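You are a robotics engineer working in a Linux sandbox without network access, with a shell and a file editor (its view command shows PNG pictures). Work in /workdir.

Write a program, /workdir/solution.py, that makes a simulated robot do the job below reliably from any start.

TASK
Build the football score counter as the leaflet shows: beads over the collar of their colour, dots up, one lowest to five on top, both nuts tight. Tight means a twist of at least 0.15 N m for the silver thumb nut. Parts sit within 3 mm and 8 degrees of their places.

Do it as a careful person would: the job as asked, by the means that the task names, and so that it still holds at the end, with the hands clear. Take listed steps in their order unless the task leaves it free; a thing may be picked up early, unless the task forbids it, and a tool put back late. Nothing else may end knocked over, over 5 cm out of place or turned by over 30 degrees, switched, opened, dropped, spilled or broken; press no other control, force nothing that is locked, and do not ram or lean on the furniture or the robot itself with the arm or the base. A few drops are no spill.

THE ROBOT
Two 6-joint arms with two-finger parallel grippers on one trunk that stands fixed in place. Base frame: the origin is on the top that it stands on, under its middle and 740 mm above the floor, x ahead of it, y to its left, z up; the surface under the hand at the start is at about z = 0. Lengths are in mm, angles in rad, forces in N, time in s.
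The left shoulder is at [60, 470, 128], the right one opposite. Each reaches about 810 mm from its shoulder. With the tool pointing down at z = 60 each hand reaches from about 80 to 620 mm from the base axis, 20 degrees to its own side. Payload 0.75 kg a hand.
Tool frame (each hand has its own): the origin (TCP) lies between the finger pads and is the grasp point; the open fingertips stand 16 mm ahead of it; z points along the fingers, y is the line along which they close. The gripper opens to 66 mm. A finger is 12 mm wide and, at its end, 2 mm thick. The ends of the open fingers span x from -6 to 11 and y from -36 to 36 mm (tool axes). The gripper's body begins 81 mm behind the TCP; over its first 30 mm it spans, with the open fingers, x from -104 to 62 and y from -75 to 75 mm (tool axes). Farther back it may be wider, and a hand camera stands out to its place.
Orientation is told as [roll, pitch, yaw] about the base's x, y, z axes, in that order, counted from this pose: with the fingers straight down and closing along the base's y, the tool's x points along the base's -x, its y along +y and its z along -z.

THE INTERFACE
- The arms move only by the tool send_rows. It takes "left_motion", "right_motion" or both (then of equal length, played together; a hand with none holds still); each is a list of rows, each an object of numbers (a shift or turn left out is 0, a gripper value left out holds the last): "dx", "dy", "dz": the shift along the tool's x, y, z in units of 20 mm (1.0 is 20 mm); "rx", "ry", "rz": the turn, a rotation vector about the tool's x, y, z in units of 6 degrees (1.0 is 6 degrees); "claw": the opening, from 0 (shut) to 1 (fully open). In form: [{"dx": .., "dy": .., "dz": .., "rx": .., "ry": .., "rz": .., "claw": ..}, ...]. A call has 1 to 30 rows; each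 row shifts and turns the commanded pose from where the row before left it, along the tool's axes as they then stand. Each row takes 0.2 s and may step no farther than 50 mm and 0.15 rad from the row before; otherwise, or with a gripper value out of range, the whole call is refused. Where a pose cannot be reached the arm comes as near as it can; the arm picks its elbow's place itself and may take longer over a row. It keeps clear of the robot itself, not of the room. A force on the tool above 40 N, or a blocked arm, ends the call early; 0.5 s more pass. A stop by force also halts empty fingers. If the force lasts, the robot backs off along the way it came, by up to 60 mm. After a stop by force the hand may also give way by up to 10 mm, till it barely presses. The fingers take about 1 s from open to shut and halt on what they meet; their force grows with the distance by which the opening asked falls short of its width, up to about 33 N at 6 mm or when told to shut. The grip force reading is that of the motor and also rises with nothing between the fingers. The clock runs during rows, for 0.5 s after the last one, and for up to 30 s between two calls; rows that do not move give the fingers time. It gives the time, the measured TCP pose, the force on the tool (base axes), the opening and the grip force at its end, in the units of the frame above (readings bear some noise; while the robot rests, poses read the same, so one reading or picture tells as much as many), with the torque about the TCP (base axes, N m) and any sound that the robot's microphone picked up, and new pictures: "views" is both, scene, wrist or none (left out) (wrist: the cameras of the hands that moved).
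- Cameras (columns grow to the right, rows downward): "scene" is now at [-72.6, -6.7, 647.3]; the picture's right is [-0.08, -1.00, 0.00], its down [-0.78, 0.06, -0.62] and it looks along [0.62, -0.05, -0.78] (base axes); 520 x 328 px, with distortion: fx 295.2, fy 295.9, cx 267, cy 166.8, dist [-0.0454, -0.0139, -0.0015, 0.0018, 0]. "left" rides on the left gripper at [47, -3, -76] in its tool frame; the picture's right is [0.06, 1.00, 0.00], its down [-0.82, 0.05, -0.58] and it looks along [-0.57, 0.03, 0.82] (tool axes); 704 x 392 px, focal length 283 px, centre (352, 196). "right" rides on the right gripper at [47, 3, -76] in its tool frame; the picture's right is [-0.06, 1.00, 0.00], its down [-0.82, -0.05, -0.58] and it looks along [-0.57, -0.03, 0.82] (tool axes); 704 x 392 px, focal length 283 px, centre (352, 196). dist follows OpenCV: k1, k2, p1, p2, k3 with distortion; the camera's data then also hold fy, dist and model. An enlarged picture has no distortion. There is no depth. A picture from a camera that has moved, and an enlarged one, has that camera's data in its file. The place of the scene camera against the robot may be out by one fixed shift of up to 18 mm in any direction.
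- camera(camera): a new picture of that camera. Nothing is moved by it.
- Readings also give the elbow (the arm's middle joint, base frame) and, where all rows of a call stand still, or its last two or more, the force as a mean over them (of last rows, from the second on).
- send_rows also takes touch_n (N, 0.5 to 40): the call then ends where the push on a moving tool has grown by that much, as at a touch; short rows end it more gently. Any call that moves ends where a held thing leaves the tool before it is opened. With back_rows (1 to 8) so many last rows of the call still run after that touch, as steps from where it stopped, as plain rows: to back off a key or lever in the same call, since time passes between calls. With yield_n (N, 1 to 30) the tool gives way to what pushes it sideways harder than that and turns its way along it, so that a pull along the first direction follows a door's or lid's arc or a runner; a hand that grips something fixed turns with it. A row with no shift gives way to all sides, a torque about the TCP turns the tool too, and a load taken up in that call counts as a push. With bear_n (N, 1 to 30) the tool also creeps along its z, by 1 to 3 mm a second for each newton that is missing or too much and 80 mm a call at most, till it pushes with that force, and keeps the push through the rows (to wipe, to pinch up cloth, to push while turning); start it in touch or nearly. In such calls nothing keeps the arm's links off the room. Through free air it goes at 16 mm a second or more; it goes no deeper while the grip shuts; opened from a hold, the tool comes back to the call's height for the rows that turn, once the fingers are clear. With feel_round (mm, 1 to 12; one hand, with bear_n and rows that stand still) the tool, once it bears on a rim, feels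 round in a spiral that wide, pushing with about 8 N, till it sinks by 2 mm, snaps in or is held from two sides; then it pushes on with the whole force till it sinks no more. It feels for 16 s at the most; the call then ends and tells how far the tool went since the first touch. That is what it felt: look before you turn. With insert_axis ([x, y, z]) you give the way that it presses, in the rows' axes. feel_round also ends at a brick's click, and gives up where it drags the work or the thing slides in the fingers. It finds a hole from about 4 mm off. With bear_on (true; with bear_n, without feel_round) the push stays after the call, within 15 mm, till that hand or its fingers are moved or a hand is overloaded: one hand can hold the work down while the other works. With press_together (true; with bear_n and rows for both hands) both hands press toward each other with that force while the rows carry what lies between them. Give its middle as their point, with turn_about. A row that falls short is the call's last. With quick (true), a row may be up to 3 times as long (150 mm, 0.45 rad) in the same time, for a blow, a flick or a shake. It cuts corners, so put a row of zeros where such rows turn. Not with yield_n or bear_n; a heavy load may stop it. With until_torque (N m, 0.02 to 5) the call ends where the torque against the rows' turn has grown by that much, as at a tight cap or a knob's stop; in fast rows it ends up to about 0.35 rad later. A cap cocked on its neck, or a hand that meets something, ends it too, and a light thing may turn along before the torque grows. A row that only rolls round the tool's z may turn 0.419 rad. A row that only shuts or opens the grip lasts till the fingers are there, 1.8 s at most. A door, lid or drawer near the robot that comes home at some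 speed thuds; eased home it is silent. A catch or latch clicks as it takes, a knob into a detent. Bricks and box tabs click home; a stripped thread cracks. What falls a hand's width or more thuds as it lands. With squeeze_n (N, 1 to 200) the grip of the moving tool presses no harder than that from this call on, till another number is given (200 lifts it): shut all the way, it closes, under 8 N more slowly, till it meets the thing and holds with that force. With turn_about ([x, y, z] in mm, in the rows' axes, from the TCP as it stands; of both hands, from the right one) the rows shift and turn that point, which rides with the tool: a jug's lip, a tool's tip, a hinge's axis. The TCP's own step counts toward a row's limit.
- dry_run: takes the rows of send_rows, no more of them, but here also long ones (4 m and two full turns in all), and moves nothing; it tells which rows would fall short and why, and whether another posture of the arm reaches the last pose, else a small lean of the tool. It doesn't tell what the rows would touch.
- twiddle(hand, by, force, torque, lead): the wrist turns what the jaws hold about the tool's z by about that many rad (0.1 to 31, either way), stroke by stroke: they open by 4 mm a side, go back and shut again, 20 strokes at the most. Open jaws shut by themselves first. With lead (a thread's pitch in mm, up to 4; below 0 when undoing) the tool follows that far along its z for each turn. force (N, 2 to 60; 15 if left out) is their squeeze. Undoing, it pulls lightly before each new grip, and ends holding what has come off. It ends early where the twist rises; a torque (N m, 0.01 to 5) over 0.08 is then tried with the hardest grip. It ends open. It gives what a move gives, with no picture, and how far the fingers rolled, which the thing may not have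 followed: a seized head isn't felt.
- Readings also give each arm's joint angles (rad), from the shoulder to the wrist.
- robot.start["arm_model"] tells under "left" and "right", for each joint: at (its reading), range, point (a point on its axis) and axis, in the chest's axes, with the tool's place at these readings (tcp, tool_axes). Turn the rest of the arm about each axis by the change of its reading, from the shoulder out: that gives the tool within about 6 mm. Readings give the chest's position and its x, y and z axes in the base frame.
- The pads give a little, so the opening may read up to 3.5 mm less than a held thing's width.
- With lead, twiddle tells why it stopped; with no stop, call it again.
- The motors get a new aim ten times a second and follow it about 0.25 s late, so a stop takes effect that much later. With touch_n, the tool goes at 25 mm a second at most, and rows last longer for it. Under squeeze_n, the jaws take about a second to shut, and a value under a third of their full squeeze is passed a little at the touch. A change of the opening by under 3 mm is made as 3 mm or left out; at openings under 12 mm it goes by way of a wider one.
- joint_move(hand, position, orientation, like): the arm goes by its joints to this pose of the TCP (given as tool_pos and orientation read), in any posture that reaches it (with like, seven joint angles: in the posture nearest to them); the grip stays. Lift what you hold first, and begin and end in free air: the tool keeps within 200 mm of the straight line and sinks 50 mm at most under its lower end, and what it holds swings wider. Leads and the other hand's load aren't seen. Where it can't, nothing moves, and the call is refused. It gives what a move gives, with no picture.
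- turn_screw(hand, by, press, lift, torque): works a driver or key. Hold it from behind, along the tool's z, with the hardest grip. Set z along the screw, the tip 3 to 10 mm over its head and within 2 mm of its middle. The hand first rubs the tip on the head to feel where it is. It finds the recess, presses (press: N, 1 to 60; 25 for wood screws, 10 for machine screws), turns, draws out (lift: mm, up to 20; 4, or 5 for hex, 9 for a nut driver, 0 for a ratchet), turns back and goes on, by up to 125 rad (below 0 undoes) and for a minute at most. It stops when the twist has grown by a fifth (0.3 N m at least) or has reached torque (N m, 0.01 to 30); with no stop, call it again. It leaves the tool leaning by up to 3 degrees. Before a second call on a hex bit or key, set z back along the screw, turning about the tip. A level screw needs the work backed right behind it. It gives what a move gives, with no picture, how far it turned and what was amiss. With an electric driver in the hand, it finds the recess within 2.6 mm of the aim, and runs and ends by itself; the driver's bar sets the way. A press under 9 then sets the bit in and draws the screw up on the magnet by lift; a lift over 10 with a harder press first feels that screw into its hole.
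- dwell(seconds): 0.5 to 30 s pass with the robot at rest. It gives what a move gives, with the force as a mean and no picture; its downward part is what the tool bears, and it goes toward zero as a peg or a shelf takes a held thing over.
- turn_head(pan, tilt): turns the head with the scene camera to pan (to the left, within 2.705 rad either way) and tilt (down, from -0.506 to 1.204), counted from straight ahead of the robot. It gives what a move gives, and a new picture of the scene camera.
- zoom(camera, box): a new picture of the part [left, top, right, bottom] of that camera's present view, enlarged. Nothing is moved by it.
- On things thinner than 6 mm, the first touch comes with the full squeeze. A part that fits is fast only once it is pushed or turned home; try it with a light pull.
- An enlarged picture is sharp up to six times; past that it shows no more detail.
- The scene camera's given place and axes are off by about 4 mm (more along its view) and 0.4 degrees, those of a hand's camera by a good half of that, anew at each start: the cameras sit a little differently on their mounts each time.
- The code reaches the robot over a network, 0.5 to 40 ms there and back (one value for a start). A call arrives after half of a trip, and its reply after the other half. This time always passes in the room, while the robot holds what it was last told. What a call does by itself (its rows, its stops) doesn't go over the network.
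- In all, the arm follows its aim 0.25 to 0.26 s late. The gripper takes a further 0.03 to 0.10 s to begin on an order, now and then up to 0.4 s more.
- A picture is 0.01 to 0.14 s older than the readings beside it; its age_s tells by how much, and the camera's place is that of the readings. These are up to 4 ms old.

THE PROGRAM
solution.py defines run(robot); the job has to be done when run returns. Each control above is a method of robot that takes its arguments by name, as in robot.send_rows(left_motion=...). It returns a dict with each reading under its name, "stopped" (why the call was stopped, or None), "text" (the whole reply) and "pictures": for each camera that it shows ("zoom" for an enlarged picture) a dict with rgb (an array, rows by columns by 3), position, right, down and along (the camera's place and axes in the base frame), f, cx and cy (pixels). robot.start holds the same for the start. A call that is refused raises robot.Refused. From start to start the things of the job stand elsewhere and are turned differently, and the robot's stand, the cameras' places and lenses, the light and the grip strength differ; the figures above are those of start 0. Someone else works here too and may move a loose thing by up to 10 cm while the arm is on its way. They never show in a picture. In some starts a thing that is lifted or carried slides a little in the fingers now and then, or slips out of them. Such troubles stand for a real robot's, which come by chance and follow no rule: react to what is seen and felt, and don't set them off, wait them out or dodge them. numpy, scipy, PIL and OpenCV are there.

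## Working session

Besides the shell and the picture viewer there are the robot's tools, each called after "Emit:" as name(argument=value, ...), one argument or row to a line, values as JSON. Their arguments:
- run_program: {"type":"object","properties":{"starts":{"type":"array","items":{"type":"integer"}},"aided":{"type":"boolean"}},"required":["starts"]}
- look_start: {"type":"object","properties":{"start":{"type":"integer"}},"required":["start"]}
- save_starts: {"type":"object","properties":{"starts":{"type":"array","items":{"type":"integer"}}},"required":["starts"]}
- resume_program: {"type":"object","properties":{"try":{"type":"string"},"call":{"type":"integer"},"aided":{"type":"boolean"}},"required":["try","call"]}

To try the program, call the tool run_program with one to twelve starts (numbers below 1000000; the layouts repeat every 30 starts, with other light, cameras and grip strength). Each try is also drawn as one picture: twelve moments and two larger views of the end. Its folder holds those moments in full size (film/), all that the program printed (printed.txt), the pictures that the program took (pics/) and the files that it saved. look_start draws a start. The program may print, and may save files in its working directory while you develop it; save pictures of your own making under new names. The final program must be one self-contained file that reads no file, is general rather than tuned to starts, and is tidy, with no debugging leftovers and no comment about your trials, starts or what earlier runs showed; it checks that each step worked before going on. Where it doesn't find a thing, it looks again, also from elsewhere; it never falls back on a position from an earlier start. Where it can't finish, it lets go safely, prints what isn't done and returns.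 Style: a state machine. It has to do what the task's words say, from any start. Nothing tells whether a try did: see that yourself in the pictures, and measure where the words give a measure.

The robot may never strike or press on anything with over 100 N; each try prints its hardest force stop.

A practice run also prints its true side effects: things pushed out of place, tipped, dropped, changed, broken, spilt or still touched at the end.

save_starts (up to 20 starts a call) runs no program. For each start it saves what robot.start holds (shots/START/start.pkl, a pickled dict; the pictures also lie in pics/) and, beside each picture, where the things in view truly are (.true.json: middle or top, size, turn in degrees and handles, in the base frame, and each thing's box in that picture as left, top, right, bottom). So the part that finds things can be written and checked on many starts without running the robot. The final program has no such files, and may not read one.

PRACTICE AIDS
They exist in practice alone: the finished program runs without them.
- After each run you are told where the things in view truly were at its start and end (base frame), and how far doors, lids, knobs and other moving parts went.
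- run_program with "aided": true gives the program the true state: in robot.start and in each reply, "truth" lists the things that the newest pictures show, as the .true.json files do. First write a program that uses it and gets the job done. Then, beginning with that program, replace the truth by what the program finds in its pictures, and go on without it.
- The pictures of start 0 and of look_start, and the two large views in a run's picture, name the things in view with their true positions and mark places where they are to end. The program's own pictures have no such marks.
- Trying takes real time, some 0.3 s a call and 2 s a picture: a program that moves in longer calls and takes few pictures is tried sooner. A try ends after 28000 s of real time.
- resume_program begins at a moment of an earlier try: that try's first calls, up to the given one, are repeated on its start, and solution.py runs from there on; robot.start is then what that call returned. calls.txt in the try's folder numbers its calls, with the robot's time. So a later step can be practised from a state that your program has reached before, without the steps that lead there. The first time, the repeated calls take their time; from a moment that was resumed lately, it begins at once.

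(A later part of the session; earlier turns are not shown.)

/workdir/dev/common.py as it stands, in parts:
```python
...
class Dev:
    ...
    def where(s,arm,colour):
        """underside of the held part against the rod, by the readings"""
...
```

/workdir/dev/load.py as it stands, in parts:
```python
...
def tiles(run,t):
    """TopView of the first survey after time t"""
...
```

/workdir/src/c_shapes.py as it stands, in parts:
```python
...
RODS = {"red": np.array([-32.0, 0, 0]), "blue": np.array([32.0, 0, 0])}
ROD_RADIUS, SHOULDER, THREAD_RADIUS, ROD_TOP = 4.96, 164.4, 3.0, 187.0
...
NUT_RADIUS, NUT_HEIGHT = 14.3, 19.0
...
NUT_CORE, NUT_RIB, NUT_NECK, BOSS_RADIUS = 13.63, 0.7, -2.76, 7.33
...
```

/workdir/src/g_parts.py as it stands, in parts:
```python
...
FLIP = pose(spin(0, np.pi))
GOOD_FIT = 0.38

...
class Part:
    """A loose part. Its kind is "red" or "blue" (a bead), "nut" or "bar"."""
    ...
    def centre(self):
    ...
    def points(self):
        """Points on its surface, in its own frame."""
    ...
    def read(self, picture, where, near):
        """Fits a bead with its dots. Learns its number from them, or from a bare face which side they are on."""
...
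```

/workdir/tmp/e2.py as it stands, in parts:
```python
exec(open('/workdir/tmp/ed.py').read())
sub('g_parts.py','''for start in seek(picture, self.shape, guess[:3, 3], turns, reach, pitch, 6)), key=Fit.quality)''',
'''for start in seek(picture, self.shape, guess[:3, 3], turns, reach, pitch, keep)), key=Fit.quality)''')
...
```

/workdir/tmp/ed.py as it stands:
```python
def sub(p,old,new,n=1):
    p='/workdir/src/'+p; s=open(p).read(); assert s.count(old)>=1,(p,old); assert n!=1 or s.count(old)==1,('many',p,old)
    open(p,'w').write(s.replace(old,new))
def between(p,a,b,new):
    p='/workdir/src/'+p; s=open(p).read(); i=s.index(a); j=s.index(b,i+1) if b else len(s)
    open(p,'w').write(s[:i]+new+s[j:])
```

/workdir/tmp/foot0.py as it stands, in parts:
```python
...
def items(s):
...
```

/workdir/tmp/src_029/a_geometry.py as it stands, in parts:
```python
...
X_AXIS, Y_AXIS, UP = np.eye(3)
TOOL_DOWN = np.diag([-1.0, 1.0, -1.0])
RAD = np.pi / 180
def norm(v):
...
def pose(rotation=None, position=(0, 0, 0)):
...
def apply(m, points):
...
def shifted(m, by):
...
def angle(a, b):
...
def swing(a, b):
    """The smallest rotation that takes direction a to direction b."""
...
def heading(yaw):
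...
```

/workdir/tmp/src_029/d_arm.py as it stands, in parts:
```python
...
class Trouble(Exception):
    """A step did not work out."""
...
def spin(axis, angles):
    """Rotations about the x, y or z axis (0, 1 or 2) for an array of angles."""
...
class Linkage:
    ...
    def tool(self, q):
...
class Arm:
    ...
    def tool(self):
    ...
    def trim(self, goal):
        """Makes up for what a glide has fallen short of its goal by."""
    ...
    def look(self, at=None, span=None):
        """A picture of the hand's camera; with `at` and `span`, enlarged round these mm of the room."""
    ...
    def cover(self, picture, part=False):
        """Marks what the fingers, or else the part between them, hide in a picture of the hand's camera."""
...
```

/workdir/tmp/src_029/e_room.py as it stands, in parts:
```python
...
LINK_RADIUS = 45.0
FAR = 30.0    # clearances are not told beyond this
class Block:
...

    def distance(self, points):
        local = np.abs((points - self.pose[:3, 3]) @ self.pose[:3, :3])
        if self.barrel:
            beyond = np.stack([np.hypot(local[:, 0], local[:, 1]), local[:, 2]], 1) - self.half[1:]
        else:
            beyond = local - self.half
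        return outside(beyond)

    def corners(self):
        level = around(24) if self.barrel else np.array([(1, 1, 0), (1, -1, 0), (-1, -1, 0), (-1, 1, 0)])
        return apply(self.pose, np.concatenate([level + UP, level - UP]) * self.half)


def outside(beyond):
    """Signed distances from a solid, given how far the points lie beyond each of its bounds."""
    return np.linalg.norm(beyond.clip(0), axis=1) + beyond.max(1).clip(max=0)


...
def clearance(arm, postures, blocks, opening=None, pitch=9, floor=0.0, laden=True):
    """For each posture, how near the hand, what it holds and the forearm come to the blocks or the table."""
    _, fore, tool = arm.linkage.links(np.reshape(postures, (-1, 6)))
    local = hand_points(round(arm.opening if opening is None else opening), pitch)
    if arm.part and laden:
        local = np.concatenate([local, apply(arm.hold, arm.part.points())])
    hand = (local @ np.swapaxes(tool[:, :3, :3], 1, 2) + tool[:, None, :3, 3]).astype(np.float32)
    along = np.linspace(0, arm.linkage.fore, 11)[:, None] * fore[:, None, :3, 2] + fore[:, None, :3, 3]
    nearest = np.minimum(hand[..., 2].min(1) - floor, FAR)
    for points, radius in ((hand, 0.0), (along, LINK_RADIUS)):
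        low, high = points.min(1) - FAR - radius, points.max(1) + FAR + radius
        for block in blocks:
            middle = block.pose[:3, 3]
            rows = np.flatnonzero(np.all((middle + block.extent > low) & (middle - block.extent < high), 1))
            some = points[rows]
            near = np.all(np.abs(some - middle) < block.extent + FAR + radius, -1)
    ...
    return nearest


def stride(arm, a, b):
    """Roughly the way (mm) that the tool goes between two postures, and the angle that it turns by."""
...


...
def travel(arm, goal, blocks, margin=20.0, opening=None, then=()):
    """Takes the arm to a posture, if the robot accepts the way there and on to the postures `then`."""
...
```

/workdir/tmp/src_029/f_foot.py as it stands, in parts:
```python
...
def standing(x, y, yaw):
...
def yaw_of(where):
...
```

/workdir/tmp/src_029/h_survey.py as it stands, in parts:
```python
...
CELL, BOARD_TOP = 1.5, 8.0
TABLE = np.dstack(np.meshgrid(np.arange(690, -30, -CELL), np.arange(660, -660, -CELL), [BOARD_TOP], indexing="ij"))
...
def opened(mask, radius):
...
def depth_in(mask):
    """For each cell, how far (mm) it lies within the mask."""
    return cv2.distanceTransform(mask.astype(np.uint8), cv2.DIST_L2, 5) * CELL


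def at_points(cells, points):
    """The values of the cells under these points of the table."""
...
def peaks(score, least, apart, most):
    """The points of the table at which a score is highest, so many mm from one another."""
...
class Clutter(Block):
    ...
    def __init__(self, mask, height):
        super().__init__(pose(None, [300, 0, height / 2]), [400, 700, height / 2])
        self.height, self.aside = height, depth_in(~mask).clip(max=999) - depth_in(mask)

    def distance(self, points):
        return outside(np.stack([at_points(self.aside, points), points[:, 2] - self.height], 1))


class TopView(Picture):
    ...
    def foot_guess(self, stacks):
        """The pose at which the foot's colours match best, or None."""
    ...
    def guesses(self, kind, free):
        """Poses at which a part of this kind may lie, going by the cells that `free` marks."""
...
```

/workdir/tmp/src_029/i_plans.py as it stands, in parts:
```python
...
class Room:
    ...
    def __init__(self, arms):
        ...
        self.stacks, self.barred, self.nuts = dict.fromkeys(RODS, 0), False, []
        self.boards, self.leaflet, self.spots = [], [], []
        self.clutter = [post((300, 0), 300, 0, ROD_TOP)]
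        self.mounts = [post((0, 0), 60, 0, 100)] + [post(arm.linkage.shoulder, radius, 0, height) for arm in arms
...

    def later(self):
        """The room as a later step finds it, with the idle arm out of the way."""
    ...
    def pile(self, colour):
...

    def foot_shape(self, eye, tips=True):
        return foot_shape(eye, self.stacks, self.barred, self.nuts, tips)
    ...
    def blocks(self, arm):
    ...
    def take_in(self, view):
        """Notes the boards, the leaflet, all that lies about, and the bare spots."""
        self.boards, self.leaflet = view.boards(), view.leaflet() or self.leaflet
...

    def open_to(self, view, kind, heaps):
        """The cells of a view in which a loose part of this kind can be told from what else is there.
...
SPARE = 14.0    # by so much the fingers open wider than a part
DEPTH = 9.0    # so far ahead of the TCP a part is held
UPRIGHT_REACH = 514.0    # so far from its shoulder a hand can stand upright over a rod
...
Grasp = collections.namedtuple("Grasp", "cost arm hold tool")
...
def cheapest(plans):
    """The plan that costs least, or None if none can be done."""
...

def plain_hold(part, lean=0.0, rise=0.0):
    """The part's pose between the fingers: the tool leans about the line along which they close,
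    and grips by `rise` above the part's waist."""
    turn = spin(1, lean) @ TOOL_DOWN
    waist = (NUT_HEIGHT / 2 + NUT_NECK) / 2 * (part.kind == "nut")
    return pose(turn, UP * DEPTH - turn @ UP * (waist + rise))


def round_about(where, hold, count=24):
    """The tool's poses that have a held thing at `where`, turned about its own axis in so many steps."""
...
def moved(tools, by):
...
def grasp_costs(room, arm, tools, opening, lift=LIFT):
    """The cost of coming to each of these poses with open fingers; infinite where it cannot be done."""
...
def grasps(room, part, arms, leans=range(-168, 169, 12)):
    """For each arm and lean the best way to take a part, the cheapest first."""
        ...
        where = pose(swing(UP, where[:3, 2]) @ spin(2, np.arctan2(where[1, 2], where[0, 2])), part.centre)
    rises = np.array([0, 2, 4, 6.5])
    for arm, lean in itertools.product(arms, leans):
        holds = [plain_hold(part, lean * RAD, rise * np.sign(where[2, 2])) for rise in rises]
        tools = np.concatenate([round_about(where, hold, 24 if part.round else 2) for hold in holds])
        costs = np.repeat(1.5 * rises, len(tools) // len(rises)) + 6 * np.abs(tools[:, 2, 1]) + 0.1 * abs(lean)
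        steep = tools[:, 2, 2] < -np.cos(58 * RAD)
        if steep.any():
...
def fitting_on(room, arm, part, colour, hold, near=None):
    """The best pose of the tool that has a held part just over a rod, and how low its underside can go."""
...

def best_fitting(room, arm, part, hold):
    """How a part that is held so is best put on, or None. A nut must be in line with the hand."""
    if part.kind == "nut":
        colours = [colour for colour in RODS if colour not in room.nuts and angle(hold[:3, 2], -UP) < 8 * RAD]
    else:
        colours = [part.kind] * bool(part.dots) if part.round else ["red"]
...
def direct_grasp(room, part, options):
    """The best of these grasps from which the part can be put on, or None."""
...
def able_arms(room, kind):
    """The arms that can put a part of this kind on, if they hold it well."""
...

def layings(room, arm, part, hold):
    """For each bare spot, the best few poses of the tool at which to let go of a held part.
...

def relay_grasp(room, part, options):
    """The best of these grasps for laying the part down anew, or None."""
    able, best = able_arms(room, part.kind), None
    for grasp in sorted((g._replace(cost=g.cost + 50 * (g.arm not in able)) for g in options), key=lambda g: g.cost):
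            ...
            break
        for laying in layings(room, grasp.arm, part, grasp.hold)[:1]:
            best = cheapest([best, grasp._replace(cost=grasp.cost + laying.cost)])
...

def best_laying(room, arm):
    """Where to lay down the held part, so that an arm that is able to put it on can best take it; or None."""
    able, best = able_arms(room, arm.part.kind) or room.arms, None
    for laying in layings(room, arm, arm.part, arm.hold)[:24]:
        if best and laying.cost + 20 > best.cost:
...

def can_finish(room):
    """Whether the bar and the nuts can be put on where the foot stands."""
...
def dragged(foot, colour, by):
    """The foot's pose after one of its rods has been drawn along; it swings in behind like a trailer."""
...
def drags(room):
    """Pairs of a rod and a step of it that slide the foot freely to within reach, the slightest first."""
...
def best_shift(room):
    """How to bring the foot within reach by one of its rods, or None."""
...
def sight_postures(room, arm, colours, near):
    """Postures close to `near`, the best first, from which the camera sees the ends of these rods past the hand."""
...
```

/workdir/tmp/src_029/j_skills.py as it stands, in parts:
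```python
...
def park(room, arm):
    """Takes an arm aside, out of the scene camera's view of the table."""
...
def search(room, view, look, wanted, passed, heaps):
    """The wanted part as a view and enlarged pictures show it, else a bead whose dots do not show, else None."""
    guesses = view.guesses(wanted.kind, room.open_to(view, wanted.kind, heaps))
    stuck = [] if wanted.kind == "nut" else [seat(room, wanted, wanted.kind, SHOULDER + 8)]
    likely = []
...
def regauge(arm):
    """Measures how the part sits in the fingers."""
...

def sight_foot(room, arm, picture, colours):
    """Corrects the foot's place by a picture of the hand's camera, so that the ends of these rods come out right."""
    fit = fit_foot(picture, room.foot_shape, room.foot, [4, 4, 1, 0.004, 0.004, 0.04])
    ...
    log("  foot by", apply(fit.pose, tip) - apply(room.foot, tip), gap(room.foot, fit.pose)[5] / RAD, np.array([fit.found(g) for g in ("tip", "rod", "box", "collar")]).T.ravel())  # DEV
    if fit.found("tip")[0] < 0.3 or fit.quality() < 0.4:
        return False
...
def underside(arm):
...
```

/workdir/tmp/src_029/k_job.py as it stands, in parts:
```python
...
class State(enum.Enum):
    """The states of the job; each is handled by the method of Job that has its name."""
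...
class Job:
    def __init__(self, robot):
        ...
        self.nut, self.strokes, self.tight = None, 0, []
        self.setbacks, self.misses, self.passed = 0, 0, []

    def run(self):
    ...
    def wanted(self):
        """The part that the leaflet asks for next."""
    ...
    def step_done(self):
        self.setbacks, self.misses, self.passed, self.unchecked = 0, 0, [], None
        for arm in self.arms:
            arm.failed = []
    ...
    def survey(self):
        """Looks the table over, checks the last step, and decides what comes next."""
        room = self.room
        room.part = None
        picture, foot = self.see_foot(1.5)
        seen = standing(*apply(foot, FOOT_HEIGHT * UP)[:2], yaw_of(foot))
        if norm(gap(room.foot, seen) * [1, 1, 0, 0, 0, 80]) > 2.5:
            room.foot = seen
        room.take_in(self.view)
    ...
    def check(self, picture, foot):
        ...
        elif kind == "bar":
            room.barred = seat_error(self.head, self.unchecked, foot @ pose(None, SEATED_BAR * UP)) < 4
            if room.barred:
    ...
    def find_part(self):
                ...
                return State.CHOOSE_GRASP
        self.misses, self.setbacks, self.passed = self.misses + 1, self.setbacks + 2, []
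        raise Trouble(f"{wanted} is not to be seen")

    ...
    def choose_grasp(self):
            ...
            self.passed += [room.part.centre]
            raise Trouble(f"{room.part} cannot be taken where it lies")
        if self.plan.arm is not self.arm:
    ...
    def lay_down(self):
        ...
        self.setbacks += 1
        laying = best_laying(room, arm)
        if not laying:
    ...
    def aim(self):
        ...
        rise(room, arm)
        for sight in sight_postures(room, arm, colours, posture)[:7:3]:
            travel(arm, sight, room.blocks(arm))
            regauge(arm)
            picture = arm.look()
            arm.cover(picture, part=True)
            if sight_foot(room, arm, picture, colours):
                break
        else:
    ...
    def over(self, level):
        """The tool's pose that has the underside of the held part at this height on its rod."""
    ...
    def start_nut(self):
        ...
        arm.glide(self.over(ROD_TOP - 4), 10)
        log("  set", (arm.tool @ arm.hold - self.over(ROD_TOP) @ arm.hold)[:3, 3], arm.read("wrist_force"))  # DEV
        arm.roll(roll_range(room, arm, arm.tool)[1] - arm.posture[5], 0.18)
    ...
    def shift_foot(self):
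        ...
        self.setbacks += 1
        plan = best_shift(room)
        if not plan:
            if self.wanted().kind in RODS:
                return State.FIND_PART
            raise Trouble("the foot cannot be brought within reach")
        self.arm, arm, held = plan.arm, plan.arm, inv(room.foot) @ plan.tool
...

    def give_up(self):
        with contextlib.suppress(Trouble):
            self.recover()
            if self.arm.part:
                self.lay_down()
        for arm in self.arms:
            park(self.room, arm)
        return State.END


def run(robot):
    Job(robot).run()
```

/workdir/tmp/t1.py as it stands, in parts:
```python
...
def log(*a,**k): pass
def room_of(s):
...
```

```bash
cd /workdir && cat > tmp/e3.py <<'EOF'
exec(open('/workdir/tmp/ed.py').read())
sub('g_parts.py','GOOD_FIT = 0.38','GOOD_FIT = 0.33')
sub('h_survey.py','cv2.DIST_L2, 5) * CELL','cv2.DIST_L2, 5).clip(max=999) * CELL')
sub('h_survey.py','depth_in(~mask).clip(max=999) - depth_in(mask)','depth_in(~mask) - depth_in(mask)')
sub('i_plans.py','self.boards, self.leaflet, self.spots = [], [], []','self.boards, self.leaflet, self.bare = [], [], {}')
between('i_plans.py','        self.spots = []\n','    def open_to','''        self.bare = {level: depth_in(~opened(~mask, 3) & ~taken) for mask, level in ((view.cloth, 0.0), (view.wood, BOARD_TOP))}

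''')
sub('i_plans.py','"""Notes the boards, the leaflet, all that lies about, and the bare spots."""','"""Notes the boards, the leaflet, all that lies about, and how much bare room each cell has round it."""')
sub('i_plans.py','''def plain_hold(part, lean=0.0, rise=0.0):
    """The part's pose between the fingers: the tool leans about the line along which they close,
    and grips by `rise` above the part's waist."""
    turn = spin(1, lean) @ TOOL_DOWN
    waist = (NUT_HEIGHT / 2 + NUT_NECK) / 2 * (part.kind == "nut")
    return pose(turn, UP * DEPTH - turn @ UP * (waist + rise))
''','''def plain_hold(part, lean=0.0, rise=0.0, along=0.0):
    """The part's pose between the fingers: the tool leans about the line along which they close,
    and grips by `rise` above the part's waist and by `along` off its middle."""
    turn = spin(1, lean) @ TOOL_DOWN
    waist = (NUT_HEIGHT / 2 + NUT_NECK) / 2 * (part.kind == "nut")
    return pose(turn, UP * DEPTH - turn @ [along, 0, waist + rise])
''')
sub('i_plans.py','''    rises = np.array([0, 2, 4, 6.5])
    for arm, lean in itertools.product(arms, leans):
        holds = [plain_hold(part, lean * RAD, rise * np.sign(where[2, 2])) for rise in rises]
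        tools = np.concatenate([round_about(where, hold, 24 if part.round else 2) for hold in holds])
        costs = np.repeat(1.5 * rises, len(tools) // len(rises)) + 6 * np.abs(tools[:, 2, 1]) + 0.1 * abs(lean)
''','''    places = np.array(list(itertools.product((0, 2, 4, 6.5), (0,) if part.round else (0, 18, -18))))
    for arm, lean in itertools.product(arms, leans):
        holds = [plain_hold(part, lean * RAD, rise * np.sign(where[2, 2]), along) for rise, along in places]
        tools = np.concatenate([round_about(where, hold, 24 if part.round else 2) for hold in holds])
        costs = np.repeat(np.abs(places) @ [1.5, 0.5], len(tools) // len(places)) + 6 * np.abs(tools[:, 2, 1]) + 0.1 * abs(lean)
''')
between('i_plans.py','def layings(','def relay_grasp','''def layings(room, arm, part, hold, able):
    """Poses of the tool at which to let go of a held part on bare spots near the arms `able`, the best first.
    Upright is best; a nut also stands aslant, and round parts lie on their sides."""
    turns = np.array([pose(spin(2, yaw * RAD) @ spin(1, pitch * RAD) @ TOOL_DOWN)
                      for yaw in range(0, 360, 20) for pitch in range(-56, 57, 8)])
    held = turns @ hold
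    tilts = np.arccos(held[:, 2, 2].clip(-1, 1)) / RAD
    costs = np.select([tilts < 24, (np.abs(tilts - 48) < 12) & (part.kind == "nut"), np.abs(tilts - 91) < 17],
                      [0.7 * tilts, 45, 70 + np.abs(tilts - 88)], 200 + tilts)
    keep = costs < costs.min() + 60
    turns, held, tilts, costs = turns[keep], held[keep], tilts[keep], costs[keep]
    bodies = part.points() @ np.swapaxes(held[:, :3, :3], 1, 2)
    reach = {a: np.linalg.norm((TABLE - a.linkage.shoulder)[..., :2], axis=2) for a in room.arms}
    awkward = 0.1 * (np.maximum(reach[arm], np.min([reach[a] for a in able], 0)) - 500).clip(0) + 0.15 * (180 - TABLE[..., 0]).clip(0)
    found = []
    for level, bare in room.bare.items():
        for spot in peaks(np.where(bare > 30, 60 + 0.4 * bare.clip(max=52) - awkward - 0.02 * np.abs(TABLE[..., 1]), 0), 1, 55, 8):
            spot = spot * [1, 1, 0] + UP * (level + 1.5)
            tools = moved(turns, spot - held[:, :3, 3] - UP * bodies[..., 2:].min(1))
            margins = at_points(bare, spot + bodies).min(1)
            total = costs + at_points(awkward, spot) + np.where(margins < 6, np.inf, 0.3 * (36 - margins).clip(0))
            total[margins >= 6] += grasp_costs(room, arm, tools[margins >= 6], part.width + SPARE)
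            for _ in range(1 if part.round and tilts[total.argmin()] < 24 else 3):
                k = total.argmin()
                found.append(Grasp(total[k], arm, hold, tools[k]))
                total[np.linalg.norm(tools[:, :3, 0] - tools[k, :3, 0], axis=1) < 0.6] = np.inf
    return sorted((laying for laying in found if np.isfinite(laying.cost)), key=lambda laying: laying.cost)


''')
sub('i_plans.py','able, best = able_arms(room, part.kind), None','able, best = able_arms(room, part.kind) or room.arms, None')
sub('i_plans.py','layings(room, grasp.arm, part, grasp.hold)[:1]','layings(room, grasp.arm, part, grasp.hold, able)[:1]')
sub('i_plans.py','layings(room, arm, arm.part, arm.hold)[:24]','layings(room, arm, arm.part, arm.hold, able)[:30]')
EOF
python tmp/e3.py && cat > tmp/t11.py <<'EOF'
exec(open('/workdir/tmp/t1.py').read().split("\nif __name__=='__main__':\n  for s")[0])
import re
def state_at(run,pattern):
    L=open('/workdir/runs/%s/log.txt'%run).read().split('\n'); t=0
    for l in L:
        if re.match(r'\d+ SURVEY',l): t=int(l.split()[0])
        if pattern in l: return t,l
def chain(room,part,verbose=False):
    out=[]
    for k in range(5):
        room.part=part
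        op=grasps(room,part,room.arms); g=direct_grasp(room,part,op)
        if g: return out+['%s(%.0f)'%(g.arm.name[0].upper(),g.cost)]
        g=relay_grasp(room,part,op)
        if not g: return out+['NONE%d'%len(op)]
        a=g.arm; a.part,a.hold,room.part=part,g.hold,None; l=best_laying(room,a); a.part=None; w=l.tool@l.hold
        out.append('%s->%d,%d t%d'%(a.name[0],w[0,3],w[1,3],angle(w[:3,2],UP)/RAD))
        low=apply(w,part.points())[:,2].min()-1.5; part=Part(part.kind,shifted(w,-1.5*UP),part.dots)
        if part.tilt<24*RAD: part.pose=pose(swing(w[:3,2],UP)@w[:3,:3],[w[0,3],w[1,3],low+part.half[2]])
    return out+['LOOP']
if __name__=='__main__':
  rng=np.random.default_rng(1)
  for r in sorted(glob.glob('/workdir/runs/02[89]_*'))[int(sys.argv[1])::2]:
    run=os.path.basename(r); s=int(run.split('start')[1]); room=room_of(s%30); room.stacks=dict(red=5,blue=5)
    st=state_at(run,'seen bar')
    if not st: continue
    v=tiles(run,st[0]); room.foot=v.foot_guess(room.stacks)
    at=np.array(re.search(r'\[(.*?)\]',st[1]).group(1).split(),float)
    g=[g for g in v.guesses('bar',room.open_to(v,'bar',0))][0]
    room.part=Part('bar',pose(g[:3,:3],np.r_[at[:2],18])); room.take_in(v); t0=time.time()
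    res=[]
    for k in range(4):
        for _ in range(200):
            p=Part('bar',pose(spin(2,rng.uniform(0,3.14)),[rng.uniform(150,300),rng.uniform(120,290)*(-1)**k,15]))
            if at_points(room.bare[8.0],apply(p.pose,p.points())).min()>3: break
        else: continue
        res.append('%d,%d:'%tuple(p.centre[:2])+' '.join(chain(room,p)))
    print(s,[a.name[0] for a in able_arms(room,'bar')],' | '.join(res),'%.0fs'%(time.time()-t0),flush=True)
EOF
(python tmp/t11.py 0 > tmp/o0 2>&1 & python tmp/t11.py 1 > tmp/o1 2>&1; wait; cat tmp/o0 tmp/o1)
```

```text
1 ['l', 'r'] 241,275:L(8) | 281,-200:R(15) | 245,256:L(9) | 265,-155:R(17) 1s
19 ['l'] 208,285:L(10) | 225,-122:L(20) | 173,281:L(11) | 226,-144:R(23) 1s
3 ['l', 'r'] 217,282:L(7) | 269,-234:R(16) | 247,219:L(7) | 297,-120:R(21) 1s
5 ['r'] 280,153:R(29) | 294,-249:R(8) | 289,159:R(21) | 283,-262:R(7) 1s
100 ['r'] 208,148:l->220,144 t0 l->220,144 t0 l->220,144 t0 l->220,144 t0 l->220,144 t0 LOOP | 253,-266:R(10) | 199,177:l->220,144 t0 l->220,144 t0 l->220,144 t0 l->220,144 t0 l->220,144 t0 LOOP | 243,-218:R(10) 18s
102 ['l', 'r'] 202,152:L(14) | 213,-242:R(10) | 215,168:L(14) | 182,-238:R(12) 1s
109 ['l'] 192,246:L(11) | 247,-165:r->208,-129 t0 L(29) | 202,257:L(9) | 240,-136:L(30) 5s
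111 ['r'] 288,163:R(22) | 299,-222:R(8) | 297,185:l->223,0 t0 R(13) | 274,-244:R(7) 5s
96 ['l'] 195,164:L(12) | 222,-154:r->235,-43 t7 L(28) | 163,214:L(12) | 215,-170:r->235,-43 t7 L(28) 9s
98 ['l', 'r'] 273,188:L(10) | 281,-207:R(12) | 289,252:L(9) | 297,-145:R(12) 1s
18 ['l', 'r'] 275,243:L(9) | 267,-170:R(23) | 270,227:L(9) | 268,-222:R(17) 1s
23 ['l'] 229,223:L(10) | 226,-144:r->180,-22 t7 L(29) | 212,198:L(11) | 263,-177:r->180,-22 t3 L(29) 10s
34 ['l', 'r'] 243,139:L(15) | 268,-275:R(9) | 253,147:L(15) | 213,-217:R(11) 1s
62 ['l', 'r'] 270,229:L(9) | 280,-153:R(19) | 294,249:L(9) | 280,-185:R(19) 1s
101 ['l', 'r'] 259,261:L(9) | 224,-150:R(14) | 241,262:L(10) | 239,-210:R(13) 1s
103 ['l', 'r'] 237,258:L(9) | 271,-159:R(16) | 272,278:L(8) | 270,-168:R(15) 1s
110 ['l', 'r'] 253,266:L(11) | 280,-166:R(12) | 270,188:L(11) | 296,-165:R(12) 1s
113 ['l'] 208,265:L(9) | 202,-152:r->361,-88 t15 L(42) | 213,242:L(10) | 222,-129:r->361,-88 t15 L(42) 8s
97 ['l', 'r'] 282,176:L(13) | 293,-231:R(9) | 288,163:L(13) | 299,-222:R(10) 1s
99 ['l', 'r'] 277,178:L(15) | 274,-244:R(8) | 291,216:L(15) | 288,-203:R(9) 1s
```

```bash
cd /workdir && cat > tmp/e4.py <<'EOF'
exec(open('/workdir/tmp/ed.py').read())
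between('i_plans.py','def best_laying(','def can_finish','''def best_laying(room, arm, part, hold):
    """Where to lay down a held part so that an arm that is able to put it on can best take it, or None.
    Also tells whether it can be put on straight from there."""
    able, best, onward = able_arms(room, part.kind) or room.arms, None, {}
    for laying in layings(room, arm, part, hold, able)[:30]:
        if best and laying.cost + 20 > best.cost:
            break
        lying = Part(part.kind, laying.tool @ hold, 1)
        if lying.tilt < 24 * RAD:
            flat = swing(lying.pose[:3, 2], UP) @ lying.pose[:3, :3]
            lying.pose = pose(flat, lying.centre)
            lying.pose[2, 3] = apply(laying.tool @ hold, lying.points())[:, 2].min() - 1.5 + lying.half[2]
        options = grasps(room.later(), lying, able, range(-72, 73, 12))
        direct = direct_grasp(room.later(), lying, options)
        far = 0.2 * min(norm(lying.centre - a.linkage.shoulder) for a in able)
        cost = laying.cost + (direct.cost if direct else 60 + options[0].cost if options else 60 + far)
        best, onward[cost] = cheapest([best, laying._replace(cost=cost)]), bool(direct)
    return best, bool(best) and onward[best.cost]


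def beyond_reach(arm, foot, point):
    """By how much a point of a foot, or of each of several, lies beyond where this hand can stand upright."""
    x, y = np.moveaxis(foot[..., :2, 3] + foot[..., :2, :3] @ point - arm.linkage.shoulder[:2], -1, 0)
    swivel = np.abs(np.arctan2(y, x)) - arm.linkage.limits[1, 0] + 0.03
    return np.maximum(np.hypot(x, y) - UPRIGHT_REACH, swivel * np.hypot(x, y))


def overreach(room, foot):
    """By how much a rod lies beyond where a hand can turn its nut, or the wished point beyond the wished hand."""
    beyond = [np.min([beyond_reach(arm, foot, rod) for arm in room.arms], 0) for rod in RODS.values()]
    if room.wish:
        beyond.append(np.min([beyond_reach(room.wish[0], foot, point) for point in room.wish[1]], 0))
    return np.max(beyond, 0)


''')
sub('i_plans.py','''        self.boards, self.leaflet, self.bare = [], [], {}
''','''        self.boards, self.leaflet, self.bare = [], [], {}
        self.wish = None    # an arm that has to reach one of some points of the foot
''')
sub('i_plans.py','''    def foot_shape(self, eye, tips=True):''','''    def places_for(self, kind):
        """The points of the foot over which a part of this kind may go on."""
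        if kind == "nut":
            return [RODS[colour] for colour in RODS if colour not in self.nuts]
        return [RODS.get(kind, np.zeros(3))]

    def foot_shape(self, eye, tips=True):''')
sub('k_job.py','''        room = self.room
        options = grasps(room, room.part, self.arms)
        self.plan = direct_grasp(room, room.part, options) or relay_grasp(room, room.part, options)
        if not self.plan:
            self.passed += [room.part.centre]
''','''        """Takes the part so that it can be put on, or else so that it can be laid down better.
        Where it cannot be handed across, the foot is to come to the arm that can take it."""
        room, part = self.room, self.room.part
        options = grasps(room, part, self.arms)
        self.plan = direct_grasp(room, part, options)
        if options and not self.plan:
            self.plan, able = relay_grasp(room, part, options), able_arms(room, part.kind)
            if all(option.arm not in able for option in options) and self.setbacks % 3 < 2:
                if not (self.plan and best_laying(room, self.plan.arm, part, self.plan.hold)[1]):
                    room.wish = options[0].arm, room.places_for(part.kind)
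                    return State.SHIFT_FOOT
        if not self.plan:
            self.passed.append(part.centre)
''')
sub('k_job.py','''            raise Trouble(f"{room.part} cannot be taken where it lies")''','''            raise Trouble(f"{part} cannot be taken where it lies")''')
sub('k_job.py','laying = best_laying(room, arm)','laying, _ = best_laying(room, arm, arm.part, arm.hold)')
sub('k_job.py','''        plan = best_shift(room)
''','''        plan, room.wish = best_shift(room), None
''')
sub('k_job.py','''        self.setbacks, self.misses, self.passed = 0, 0, []
''','''        self.setbacks, self.misses = 0, 0
        self.passed = collections.deque(maxlen=6)    # places at which the wanted part was lately sought in vain
''')
sub('k_job.py','''        self.setbacks, self.misses, self.passed, self.unchecked = 0, 0, [], None
''','''        self.setbacks, self.misses, self.unchecked = 0, 0, None
        self.passed.clear()
''')
sub('k_job.py','''        self.misses, self.setbacks, self.passed = self.misses + 1, self.setbacks + 2, []
''','''        self.misses, self.setbacks = self.misses + 1, self.setbacks + 2
        self.passed.clear()
''')
sub('k_job.py','SEATED_BAR * UP)) < 4','SEATED_BAR * UP)) < 10')
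sub('k_job.py','''        for sight in sight_postures(room, arm, colours, posture)[:7:3]:
            travel(arm, sight, room.blocks(arm))
            regauge(arm)
            picture = arm.look()
            arm.cover(picture, part=True)
            if sight_foot(room, arm, picture, colours):
''','''        sights = sight_postures(room, arm, colours, posture)[self.setbacks % 3::3]
        for sight, least in zip(sights, (0.5, 0.45, 0.3)):
            travel(arm, sight, room.blocks(arm))
            regauge(arm)
            picture = arm.look()
            arm.cover(picture, part=True)
            if sight_foot(room, arm, picture, colours, least):
''')
sub('j_skills.py','''def sight_foot(room, arm, picture, colours):
    """Corrects the foot's place by a picture of the hand's camera, so that the ends of these rods come out right."""''','''def sight_foot(room, picture, colours, least):
    """Corrects the foot's place by a picture of the hand's camera, so that the ends of these rods come out right.
    Tells whether at least such a share of their edges was found."""''')
sub('k_job.py','sight_foot(room, arm, picture, colours, least)','sight_foot(room, picture, colours, least)')
sub('j_skills.py','fit.found("tip")[0] < 0.3 or','fit.found("tip")[0] < least or')
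sub('k_job.py','''        log("  set", (arm.tool''','''        if underside(arm) > ROD_TOP + 0.4:
            arm.trim(self.over(ROD_TOP - 4))
        if underside(arm) > ROD_TOP + 0.4 + 0.3 * self.setbacks:
            raise Trouble("the nut does not find the thread")
        log("  set", (arm.tool''')
between('k_job.py','    def give_up(self):','def run(robot)','''    def give_up(self):
        """Lays down what is held, and takes the hands away."""
        for step in [self.recover, self.lay_down] * 4:
            with contextlib.suppress(Trouble, self.arm.robot.Refused):
                if self.arm.part or step == self.recover:
                    step()
        for arm in self.arms:
            park(self.room, arm)
        return State.END


''')
EOF
python tmp/e4.py && sed -i 's/l=best_laying(room,a); a.part=None/l,ok=best_laying(room,a,part,g.hold); a.part=None/' tmp/t11.py && cat > tmp/t12.py <<'EOF'
exec(open('/workdir/tmp/t11.py').read().split("\nif __name__=='__main__':\n  rng")[0])
def step(room,part):
    room.part=part; op=grasps(room,part,room.arms)
    if direct_grasp(room,part,op) or not op: return None
    g=relay_grasp(room,part,op); able=able_arms(room,part.kind)
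    if all(o.arm not in able for o in op) and not(g and best_laying(room,g.arm,part,g.hold)[1]):
        room.wish=op[0].arm,room.places_for(part.kind); p=best_shift(room); room.wish=None
        if p: room.foot=dragged(room.foot,p.colour,p.by)
        return p and 'SHIFT %s %s %s z%d'%(p.by[:2].round(),p.arm.name,p.colour,p.tool[2,3]) or 'NOSHIFT'
rng=np.random.default_rng(1)
for r in sorted(glob.glob('/workdir/runs/02[89]_*'))[int(sys.argv[1])::2]:
    run=os.path.basename(r); s=int(run.split('start')[1]); room=room_of(s%30); room.stacks=dict(red=5,blue=5)
    st=state_at(run,'seen bar')
    if not st: continue
    v=tiles(run,st[0]); foot=room.foot=v.foot_guess(room.stacks)
    at=np.array(re.search(r'\[(.*?)\]',st[1]).group(1).split(),float)
    g=[g for g in v.guesses('bar',room.open_to(v,'bar',0))][0]
    room.part=Part('bar',pose(g[:3,:3],np.r_[at[:2],18])); room.take_in(v); t0=time.time()
    res=[]
    if s==100: res+=[step(room,room.part)]; res+=chain(room,room.part); room.foot=foot
    room.barred=True
    for k in range(4):
        room.foot=foot; room.nuts=[['red'],['blue']][k//2]
        for _ in range(200):
            p=Part('nut',pose(None,[rng.uniform(150,300),rng.uniform(120,290)*(-1)**k,17.5]))
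            if at_points(room.bare[8.0],apply(p.pose,p.points())).min()>12: break
        else: continue
        res.append((step(room,p) or '')+' '.join(chain(room,p)))
    print(s,' | '.join(res),'%.0fs'%(time.time()-t0),flush=True)
EOF
(python tmp/t12.py 0 > tmp/o0 2>&1 & python tmp/t12.py 1 > tmp/o1 2>&1; wait; cat tmp/o0 tmp/o1)
```

```text
Still running in the background as job /tmp/bash_jobs.1000/73911f37a064 (pid 6535).
```

```bash
cd /workdir && cat tmp/o0 tmp/o1
```

```text
1 L(20) | NOSHIFTr->231,-81 t0 l->259,315 t3 L(19) | L(17) | l->552,381 t3 L(17) 101s
19 L(17) | l->453,313 t0 L(17) | NOSHIFTl->231,304 t0 l->231,304 t0 l->231,304 t0 l->231,304 t0 l->231,304 t0 LOOP | NOSHIFTr->427,-340 t0 r->427,-340 t0 r->427,-340 t0 r->427,-340 t0 r->427,-340 t0 LOOP 441s
3 L(18) | l->531,303 t0 L(18) | L(16) | l->531,303 t0 L(16) 59s
18 L(20) | r->217,0 t0 L(24) | L(23) | r->217,0 t0 L(27) 107s
23 L(22) | r->336,-19 t0 L(23) | L(19) | r->234,-36 t0 L(28) 172s
34 NOSHIFTl->229,117 t0 r->271,-274 t3 R(18) | R(18) | r->477,-405 t0 R(20) | R(20) 109s
```

```bash
cd /workdir && kill -- -$(cat /tmp/bash_jobs.1000/73911f37a064/pid); cat > tmp/e5.py <<'EOF'
exec(open('/workdir/tmp/ed.py').read())
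sub('i_plans.py','''    awkward = 0.1 * (np.maximum(reach[arm], np.min([reach[a] for a in able], 0)) - 500).clip(0) + 0.15 * (180 - TABLE[..., 0]).clip(0)
''','''    awkward = 0.1 * (np.maximum(reach[arm], np.min([reach[a] for a in able], 0)) - 500).clip(0)
    awkward += 0.15 * (np.abs(TABLE[..., :2] - [275, 0]) - [95, 280]).clip(0).sum(-1)
''')
sub('i_plans.py','''peaks(np.where(bare > 30, 60 + 0.4 * bare.clip(max=52) - awkward - 0.02 * np.abs(TABLE[..., 1]), 0), 1, 55, 8):''',
'''peaks((bare > 30) * (20 + 0.4 * bare.clip(max=52) - awkward - 0.02 * np.abs(TABLE[..., 1])), 1, 55, 8):''')
sub('i_plans.py','''        colours = [colour for colour in RODS if colour not in room.nuts and angle(hold[:3, 2], -UP) < 8 * RAD]
''','''        colours = next_rods(room) * bool(angle(hold[:3, 2], -UP) < 8 * RAD)
''')
sub('i_plans.py','''def best_fitting(''','''def next_rods(room):
    """The rods that the next nut may go on. The foot may turn along with that nut,
    which must not take the other rod out of reach."""
    risks = {colour: overreach(room, room.foot @ pose(None, rod) @ pose(spin(2, -0.35)) @ pose(None, -rod))
             for colour, rod in RODS.items() if colour not in room.nuts}
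    return [colour for colour, risk in risks.items() if risk <= max(0, min(risks.values()))]


def best_fitting(''')
sub('i_plans.py','''    def places_for(self, kind):
        """The points of the foot over which a part of this kind may go on."""
        if kind == "nut":
            return [RODS[colour] for colour in RODS if colour not in self.nuts]
        return [RODS.get(kind, np.zeros(3))]

''','')
sub('i_plans.py','''        self.wish = None    # an arm that has to reach one of some points of the foot
''','''        self.wish = None    # an arm, and a point of the foot that it has to reach
''')
sub('i_plans.py','''    if room.wish:
        beyond.append(np.min([beyond_reach(room.wish[0], foot, point) for point in room.wish[1]], 0))
    return np.max(beyond, 0)
''','''    return np.max(beyond + ([beyond_reach(*room.wish, foot)] if room.wish else []), 0)
''')
sub('i_plans.py','def beyond_reach(arm, foot, point):','def beyond_reach(arm, point, foot):')
sub('i_plans.py','beyond_reach(arm, foot, rod)','beyond_reach(arm, rod, foot)')
sub('k_job.py','''            if all(option.arm not in able for option in options) and self.setbacks % 3 < 2:
                if not (self.plan and best_laying(room, self.plan.arm, part, self.plan.hold)[1]):
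                    room.wish = options[0].arm, room.places_for(part.kind)
                    return State.SHIFT_FOOT
''','''            if all(option.arm not in able for option in options) and not room.barred and self.setbacks % 3 < 2:
                if not (self.plan and best_laying(room, self.plan.arm, part, self.plan.hold)[1]):
                    room.wish = options[0].arm, RODS.get(part.kind, np.zeros(3))
                    return State.SHIFT_FOOT
''')
sub('k_job.py','''            if self.wanted().kind in RODS:
                return State.FIND_PART
''','''            if self.wanted().kind in RODS or can_finish(room):
                return State.FIND_PART
''')
sub('j_skills.py','''    stuck = []''','''    if wanted.kind == "nut":
        sides = [np.sign(arm.linkage.shoulder[1]) for arm in able_arms(room, "nut")]
        guesses[:2] = sorted(guesses[:2], key=lambda guess: np.sign(guess[1, 3]) not in sides)
    stuck = []''')
EOF
python tmp/e5.py && cat > tmp/t13.py <<'EOF'
exec(open('/workdir/tmp/t11.py').read().split("\nif __name__=='__main__':\n  rng")[0])
import cProfile,pstats
run='028_start23'; s=23
room=room_of(s%30); room.stacks=dict(red=5,blue=5)
st=state_at(run,'seen bar'); v=tiles(run,st[0]); foot=room.foot=v.foot_guess(room.stacks); room.take_in(v); room.barred=True; room.nuts=['red']
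p=Part('nut',pose(None,[250,-250,17.5]))
cProfile.run('print(chain(room,p))','/workdir/tmp/prof'); pstats.Stats('/workdir/tmp/prof').sort_stats('cumtime').print_stats(16)
EOF
python tmp/t13.py | cut -c1-150 | grep -v "^$"
```

```text
['r->336,-19 t0', 'L(23)']
Sat Dec 26 20:13:12 2026    /workdir/tmp/prof
         672268 function calls in 31.616 seconds
   Ordered by: cumulative time
   List reduced from 239 to 16 due to restriction <16>
   ncalls  tottime  percall  cumtime  percall filename:lineno(function)
        1    0.000    0.000   31.616   31.616 {built-in method builtins.exec}
        1    0.000    0.000   31.616   31.616 <string>:1(<module>)
        1    0.000    0.000   31.616   31.616 <string>:8(chain)
      191    0.021    0.000   30.957    0.162 /workdir/src/i_plans.py:134(grasp_costs)
      371   10.253    0.028   30.902    0.083 /workdir/src/e_room.py:66(clearance)
        8    0.126    0.016   23.116    2.889 /workdir/src/i_plans.py:241(layings)
        1    0.000    0.000   20.382   20.382 /workdir/src/i_plans.py:271(relay_grasp)
    42510   16.469    0.000   16.469    0.000 {method 'reduce' of 'numpy.ufunc' objects}
        5    0.007    0.001    8.280    1.656 /workdir/src/i_plans.py:147(grasps)
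        1    0.000    0.000    6.723    6.723 /workdir/src/i_plans.py:282(best_laying)
     3976    0.004    0.000    4.813    0.001 {method 'max' of 'numpy.ndarray' objects}
     1819    0.002    0.000    3.482    0.002 {method 'min' of 'numpy.ndarray' objects}
```

```bash
cd /workdir && cat > tmp/e6.py <<'EOF'
exec(open('/workdir/tmp/ed.py').read())
between('e_room.py','    hand = (local @','def stride','''    hand = tool[:, :3].astype(np.float32) @ np.c_[local, np.ones(len(local))].T.astype(np.float32)
    along = fore[:, :3, 2:3] * np.linspace(0, arm.linkage.fore, 11) + fore[:, :3, 3:]
    nearest = np.minimum(hand[:, 2].min(1) - floor, FAR).astype(float)
    for points, radius in ((hand, 0.0), (along, LINK_RADIUS)):
        low, high = points.min(2), points.max(2)
        for block in blocks:
            first, last = np.float32(block.pose[:3, 3] + np.outer((-1, 1), block.extent + FAR + radius))
            rows = np.flatnonzero(np.all((last > low) & (first < high), 1))
            some = points[rows]
            row, point = np.nonzero(np.all((some > first[:, None]) & (some < last[:, None]), 1))
            if len(row):
                np.minimum.at(nearest, rows[row], block.distance(some[row, :, point]) - radius)
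    return nearest


''')
between('e_room.py','    def distance(self, points):','    def corners','''    def distance(self, points):
        local = np.abs(self.pose[:3, :3].T @ (points - self.pose[:3, 3]).T)
        if self.barrel:
            return outside(np.stack([np.hypot(local[0], local[1]), local[2]]) - self.half[1:, None])
        return outside(local - self.half[:, None])

''')
sub('e_room.py','''given how far the points lie beyond each of its bounds."""
    return np.linalg.norm(beyond.clip(0), axis=1) + beyond.max(1).clip(max=0)''','''given for each of its bounds how far the points lie beyond it."""
    return np.linalg.norm(beyond.clip(0), axis=0) + beyond.max(0).clip(max=0)''')
sub('h_survey.py','points[:, 2] - self.height], 1))','points[:, 2] - self.height]))')
sub('i_plans.py','''        for laying in layings(room, grasp.arm, part, grasp.hold, able)[:1]:
            best = cheapest([best, grasp._replace(cost=grasp.cost + laying.cost)])
''','''        for laying in layings(room, grasp.arm, part, grasp.hold, able, 3)[:1]:
            best = cheapest([best, grasp._replace(cost=grasp.cost + laying.cost)])
''')
sub('i_plans.py','def layings(room, arm, part, hold, able):','def layings(room, arm, part, hold, able, spots=8):')
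sub('i_plans.py','1, 55, 8):','1, 55, spots):')
EOF
python tmp/e6.py && python tmp/t13.py | cut -c1-150 | grep -v "^$" | head -14
```

```text
['r->336,-19 t0', 'L(23)']
Sat Dec 26 20:13:36 2026    /workdir/tmp/prof
         481129 function calls in 3.782 seconds
   Ordered by: cumulative time
   List reduced from 242 to 16 due to restriction <16>
   ncalls  tottime  percall  cumtime  percall filename:lineno(function)
        1    0.000    0.000    3.782    3.782 {built-in method builtins.exec}
        1    0.000    0.000    3.782    3.782 <string>:1(<module>)
        1    0.000    0.000    3.782    3.782 <string>:8(chain)
      121    0.009    0.000    3.349    0.028 /workdir/src/i_plans.py:134(grasp_costs)
      231    1.359    0.006    3.240    0.014 /workdir/src/e_room.py:64(clearance)
        8    0.110    0.014    2.274    0.284 /workdir/src/i_plans.py:241(layings)
        1    0.002    0.002    1.744    1.744 /workdir/src/i_plans.py:271(relay_grasp)
        5    0.006    0.001    1.461    0.292 /workdir/src/i_plans.py:147(grasps)
```

```bash
cd /workdir && cat > tmp/e7.py <<'EOF'
exec(open('/workdir/tmp/ed.py').read())
sub('i_plans.py','grasp.hold, able, 3)','grasp.hold, able)')
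sub('i_plans.py','def layings(room, arm, part, hold, able, spots=8):','def layings(room, arm, part, hold, able):')
sub('i_plans.py','1, 55, spots):','1, 55, 8):')
EOF
python tmp/e7.py; sed -i 's/room.wish=op\[0\].arm,room.places_for(part.kind)/room.wish=op[0].arm,RODS.get(part.kind,np.zeros(3))/; s/if all(o.arm not in able for o in op) and not(/if not room.barred and all(o.arm not in able for o in op) and not(/; s/room.nuts=\[\[.red.\],\[.blue.\]\]\[k\/\/2\]/room.nuts=[[],next_rods(setattr(room,"nuts",[]) or room)[:1]][k\/\/2]/' tmp/t12.py; (timeout 550 python tmp/t12.py 0 > tmp/o0 2>&1 & timeout 550 python tmp/t12.py 1 > tmp/o1 2>&1; wait; cat tmp/o0 tmp/o1)
```

```text
1 L(17) | r->370,3 t0 L(19) | L(20) | l->253,216 t3 L(20) 13s
19 l->229,249 t0 l->229,249 t0 l->229,249 t0 l->229,249 t0 l->229,249 t0 LOOP | r->360,-270 t0 r->360,-270 t0 r->360,-270 t0 r->360,-270 t0 r->360,-270 t0 LOOP | L(18) | l->229,249 t0 L(18) 76s
3 L(16) | l->232,264 t0 L(16) | L(18) | l->232,264 t0 L(18) 10s
5 r->301,-232 t0 R(17) | R(17) | r->301,-232 t0 R(17) | R(17) 9s
100 NOSHIFT | l->220,144 t0 | l->220,144 t0 | l->220,144 t0 | l->220,144 t0 | l->220,144 t0 | LOOP | l->187,99 t0 r->280,-223 t0 R(20) | R(20) | r->280,-223 t0 R(20) | R(20) 26s
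102 L(23) | R(20) | L(24) | R(24) 2s
109 L(21) | r->337,7 t0 L(34) | L(19) | l->228,249 t0 L(18) 16s
111 l->223,0 t0 R(22) | R(18) | r->369,-178 t3 R(18) | R(19) 12s
96 L(20) | r->235,-43 t0 L(29) | L(21) | r->235,-43 t0 L(36) 24s
98 L(19) | R(20) | L(20) | r->118,-9 t7 l->318,171 t0 L(19) 14s
18 L(20) | r->217,0 t0 L(24) | L(23) | r->217,0 t0 L(27) 17s
23 L(22) | l->238,225 t0 L(19) | L(19) | r->336,-19 t0 L(23) 20s
34 r->330,-180 t0 R(18) | R(18) | r->330,-180 t0 R(18) | R(18) 8s
62 l->310,258 t0 l->310,258 t0 l->310,258 t0 l->310,258 t0 l->310,258 t0 LOOP | r->307,-226 t0 r->307,-226 t0 r->307,-226 t0 r->307,-226 t0 r->307,-226 t0 LOOP | L(20) | r->279,-133 t0 l->312,166 t0 L(19) 59s
101 L(19) | R(22) | l->372,21 t0 r->258,-225 t0 R(20) | R(22) 14s
103 L(18) | r->237,-85 t0 l->286,270 t3 L(18) | L(21) | r->237,-85 t0 l->286,270 t3 L(20) 25s
110 L(20) | r->129,-7 t7 l->306,267 t3 L(20) | l->172,120 t0 r->366,-150 t0 R(20) | R(20) 26s
113 L(20) | r->235,-40 t0 L(36) | L(23) | r->235,-40 t0 L(37) 29s
97 L(24) | R(18) | L(23) | R(21) 2s
99 l->133,22 t0 r->340,-225 t0 R(21) | R(22) | l->133,22 t0 r->369,-177 t0 R(18) | R(19) 27s
```

```bash
cd /workdir && cat > tmp/t14.py <<'EOF'
exec(open('/workdir/tmp/t11.py').read().split("\nif __name__=='__main__':\n  rng")[0])
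for run in('028_start19','028_start62','029_start100'):
    s=int(run.split('start')[1]); room=room_of(s%30); room.stacks=dict(red=5,blue=5)
    st=state_at(run,'seen bar'); v=tiles(run,st[0]); room.foot=v.foot_guess(room.stacks); room.take_in(v)
    print(s,room.foot[:2,3],yaw_of(room.foot)/RAD,[[round(beyond_reach(a,r,room.foot)) for r in RODS.values()] for a in room.arms],can_finish(room),next_rods(room))
room.wish=room.arms[0],np.zeros(3)
D=drags(room); print(len(D),[(c,b[:2].round()) for c,b in D[:5]])
for colour,by in D[:3]:
    after=copy.copy(room); after.foot=dragged(room.foot,colour,by); print(can_finish(after),np.arange(SHOULDER - 18, room.pile(colour) + 14, -25))
# true limit of the nut's reach
room=room_of(10); room.barred=True; room.stacks=dict(red=5,blue=5); nut=Part('nut',None); a=room.arms[0]
for d in range(505,545,3):
    p=a.linkage.shoulder+d*heading(-1.1); room.foot=standing(p[0]+32,p[1],0); print(d,round(fitting_on(room.later(),a,nut,'red',plain_hold(nut)).cost,1),end='; ')
EOF
python tmp/t14.py
```

```text
19 [192.  84.] 90.0 [[7, -14], [39, 87]] False ['red']
62 [312.  30.] 0.0 [[-22, 10], [32, 61]] False ['blue']
100 [246. -33.] -160.00000000000003 [[23, 23], [-17, -14]] True ['red', 'blue']
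0 []
505 20.9; 508 21.5; 511 22.1; 514 22.8; 517 23.5; 520 24.2; 523 inf; 526 inf; 529 inf; 532 inf; 535 inf; 538 inf; 541 inf; 544 inf; 
```

```bash
cd /workdir && cat > tmp/e8.py <<'EOF'
exec(open('/workdir/tmp/ed.py').read())
sub('i_plans.py','''        for spot in peaks((bare > 30) * (20 + 0.4 * bare.clip(max=52) - awkward - 0.02 * np.abs(TABLE[..., 1])), 1, 55, 8):
''','''        score = (bare > 25) * (20 + 0.4 * bare.clip(max=52) - awkward - 0.02 * np.abs(TABLE[..., 1]))
        for spot in peaks(score, 1, 55, 8) + peaks((bare > 25) * (20 - awkward), 1, 20, 12 * (arm not in able)):
''')
sub('i_plans.py','range(1 if part.round and tilts[total.argmin()] < 24 else 3)','range((1 if tilts[total.argmin()] < 24 else 3) if part.round else 6)')
sub('i_plans.py','layings(room, arm, part, hold, able)[:30]','layings(room, arm, part, hold, able)[:30 if part.round and arm in able else 150]')
sub('i_plans.py','(0,) if part.round else (0, 18, -18)','(0,) if part.round else (0, 16, -16, 32, -32)')
EOF
python tmp/e8.py; cat > tmp/t14.py <<'EOF'
exec(open('/workdir/tmp/t11.py').read().split("\nif __name__=='__main__':\n  rng")[0])
run='029_start100'; s=100
room=room_of(s%30); room.stacks=dict(red=5,blue=5); foot=room.foot
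st=state_at(run,'seen bar'); v=tiles(run,st[0])
p=Part('bar',pose(spin(2,-8*RAD),[239,231,17])); room.part=p; room.take_in(v)
for f in (foot,shifted(foot,[6,0,0]),shifted(foot,[0,8,0]),shifted(foot,[-8,-5,0])):
    room.foot=f; t0=time.time(); print(chain(room,p),time.time()-t0)
EOF
python tmp/t14.py
```

```text
['l->220,144 t0', 'r->220,-229 t0', 'R(10)'] 1.6604862213134766
['l->220,144 t0', 'r->220,-229 t0', 'R(10)'] 1.6728413105010986
['l->210,90 t0', 'l->210,90 t0', 'l->210,90 t0', 'l->210,90 t0', 'l->210,90 t0', 'LOOP'] 5.3818604946136475
['l->210,90 t0', 'l->210,90 t0', 'l->210,90 t0', 'l->210,90 t0', 'l->210,90 t0', 'LOOP'] 5.241870880126953
```

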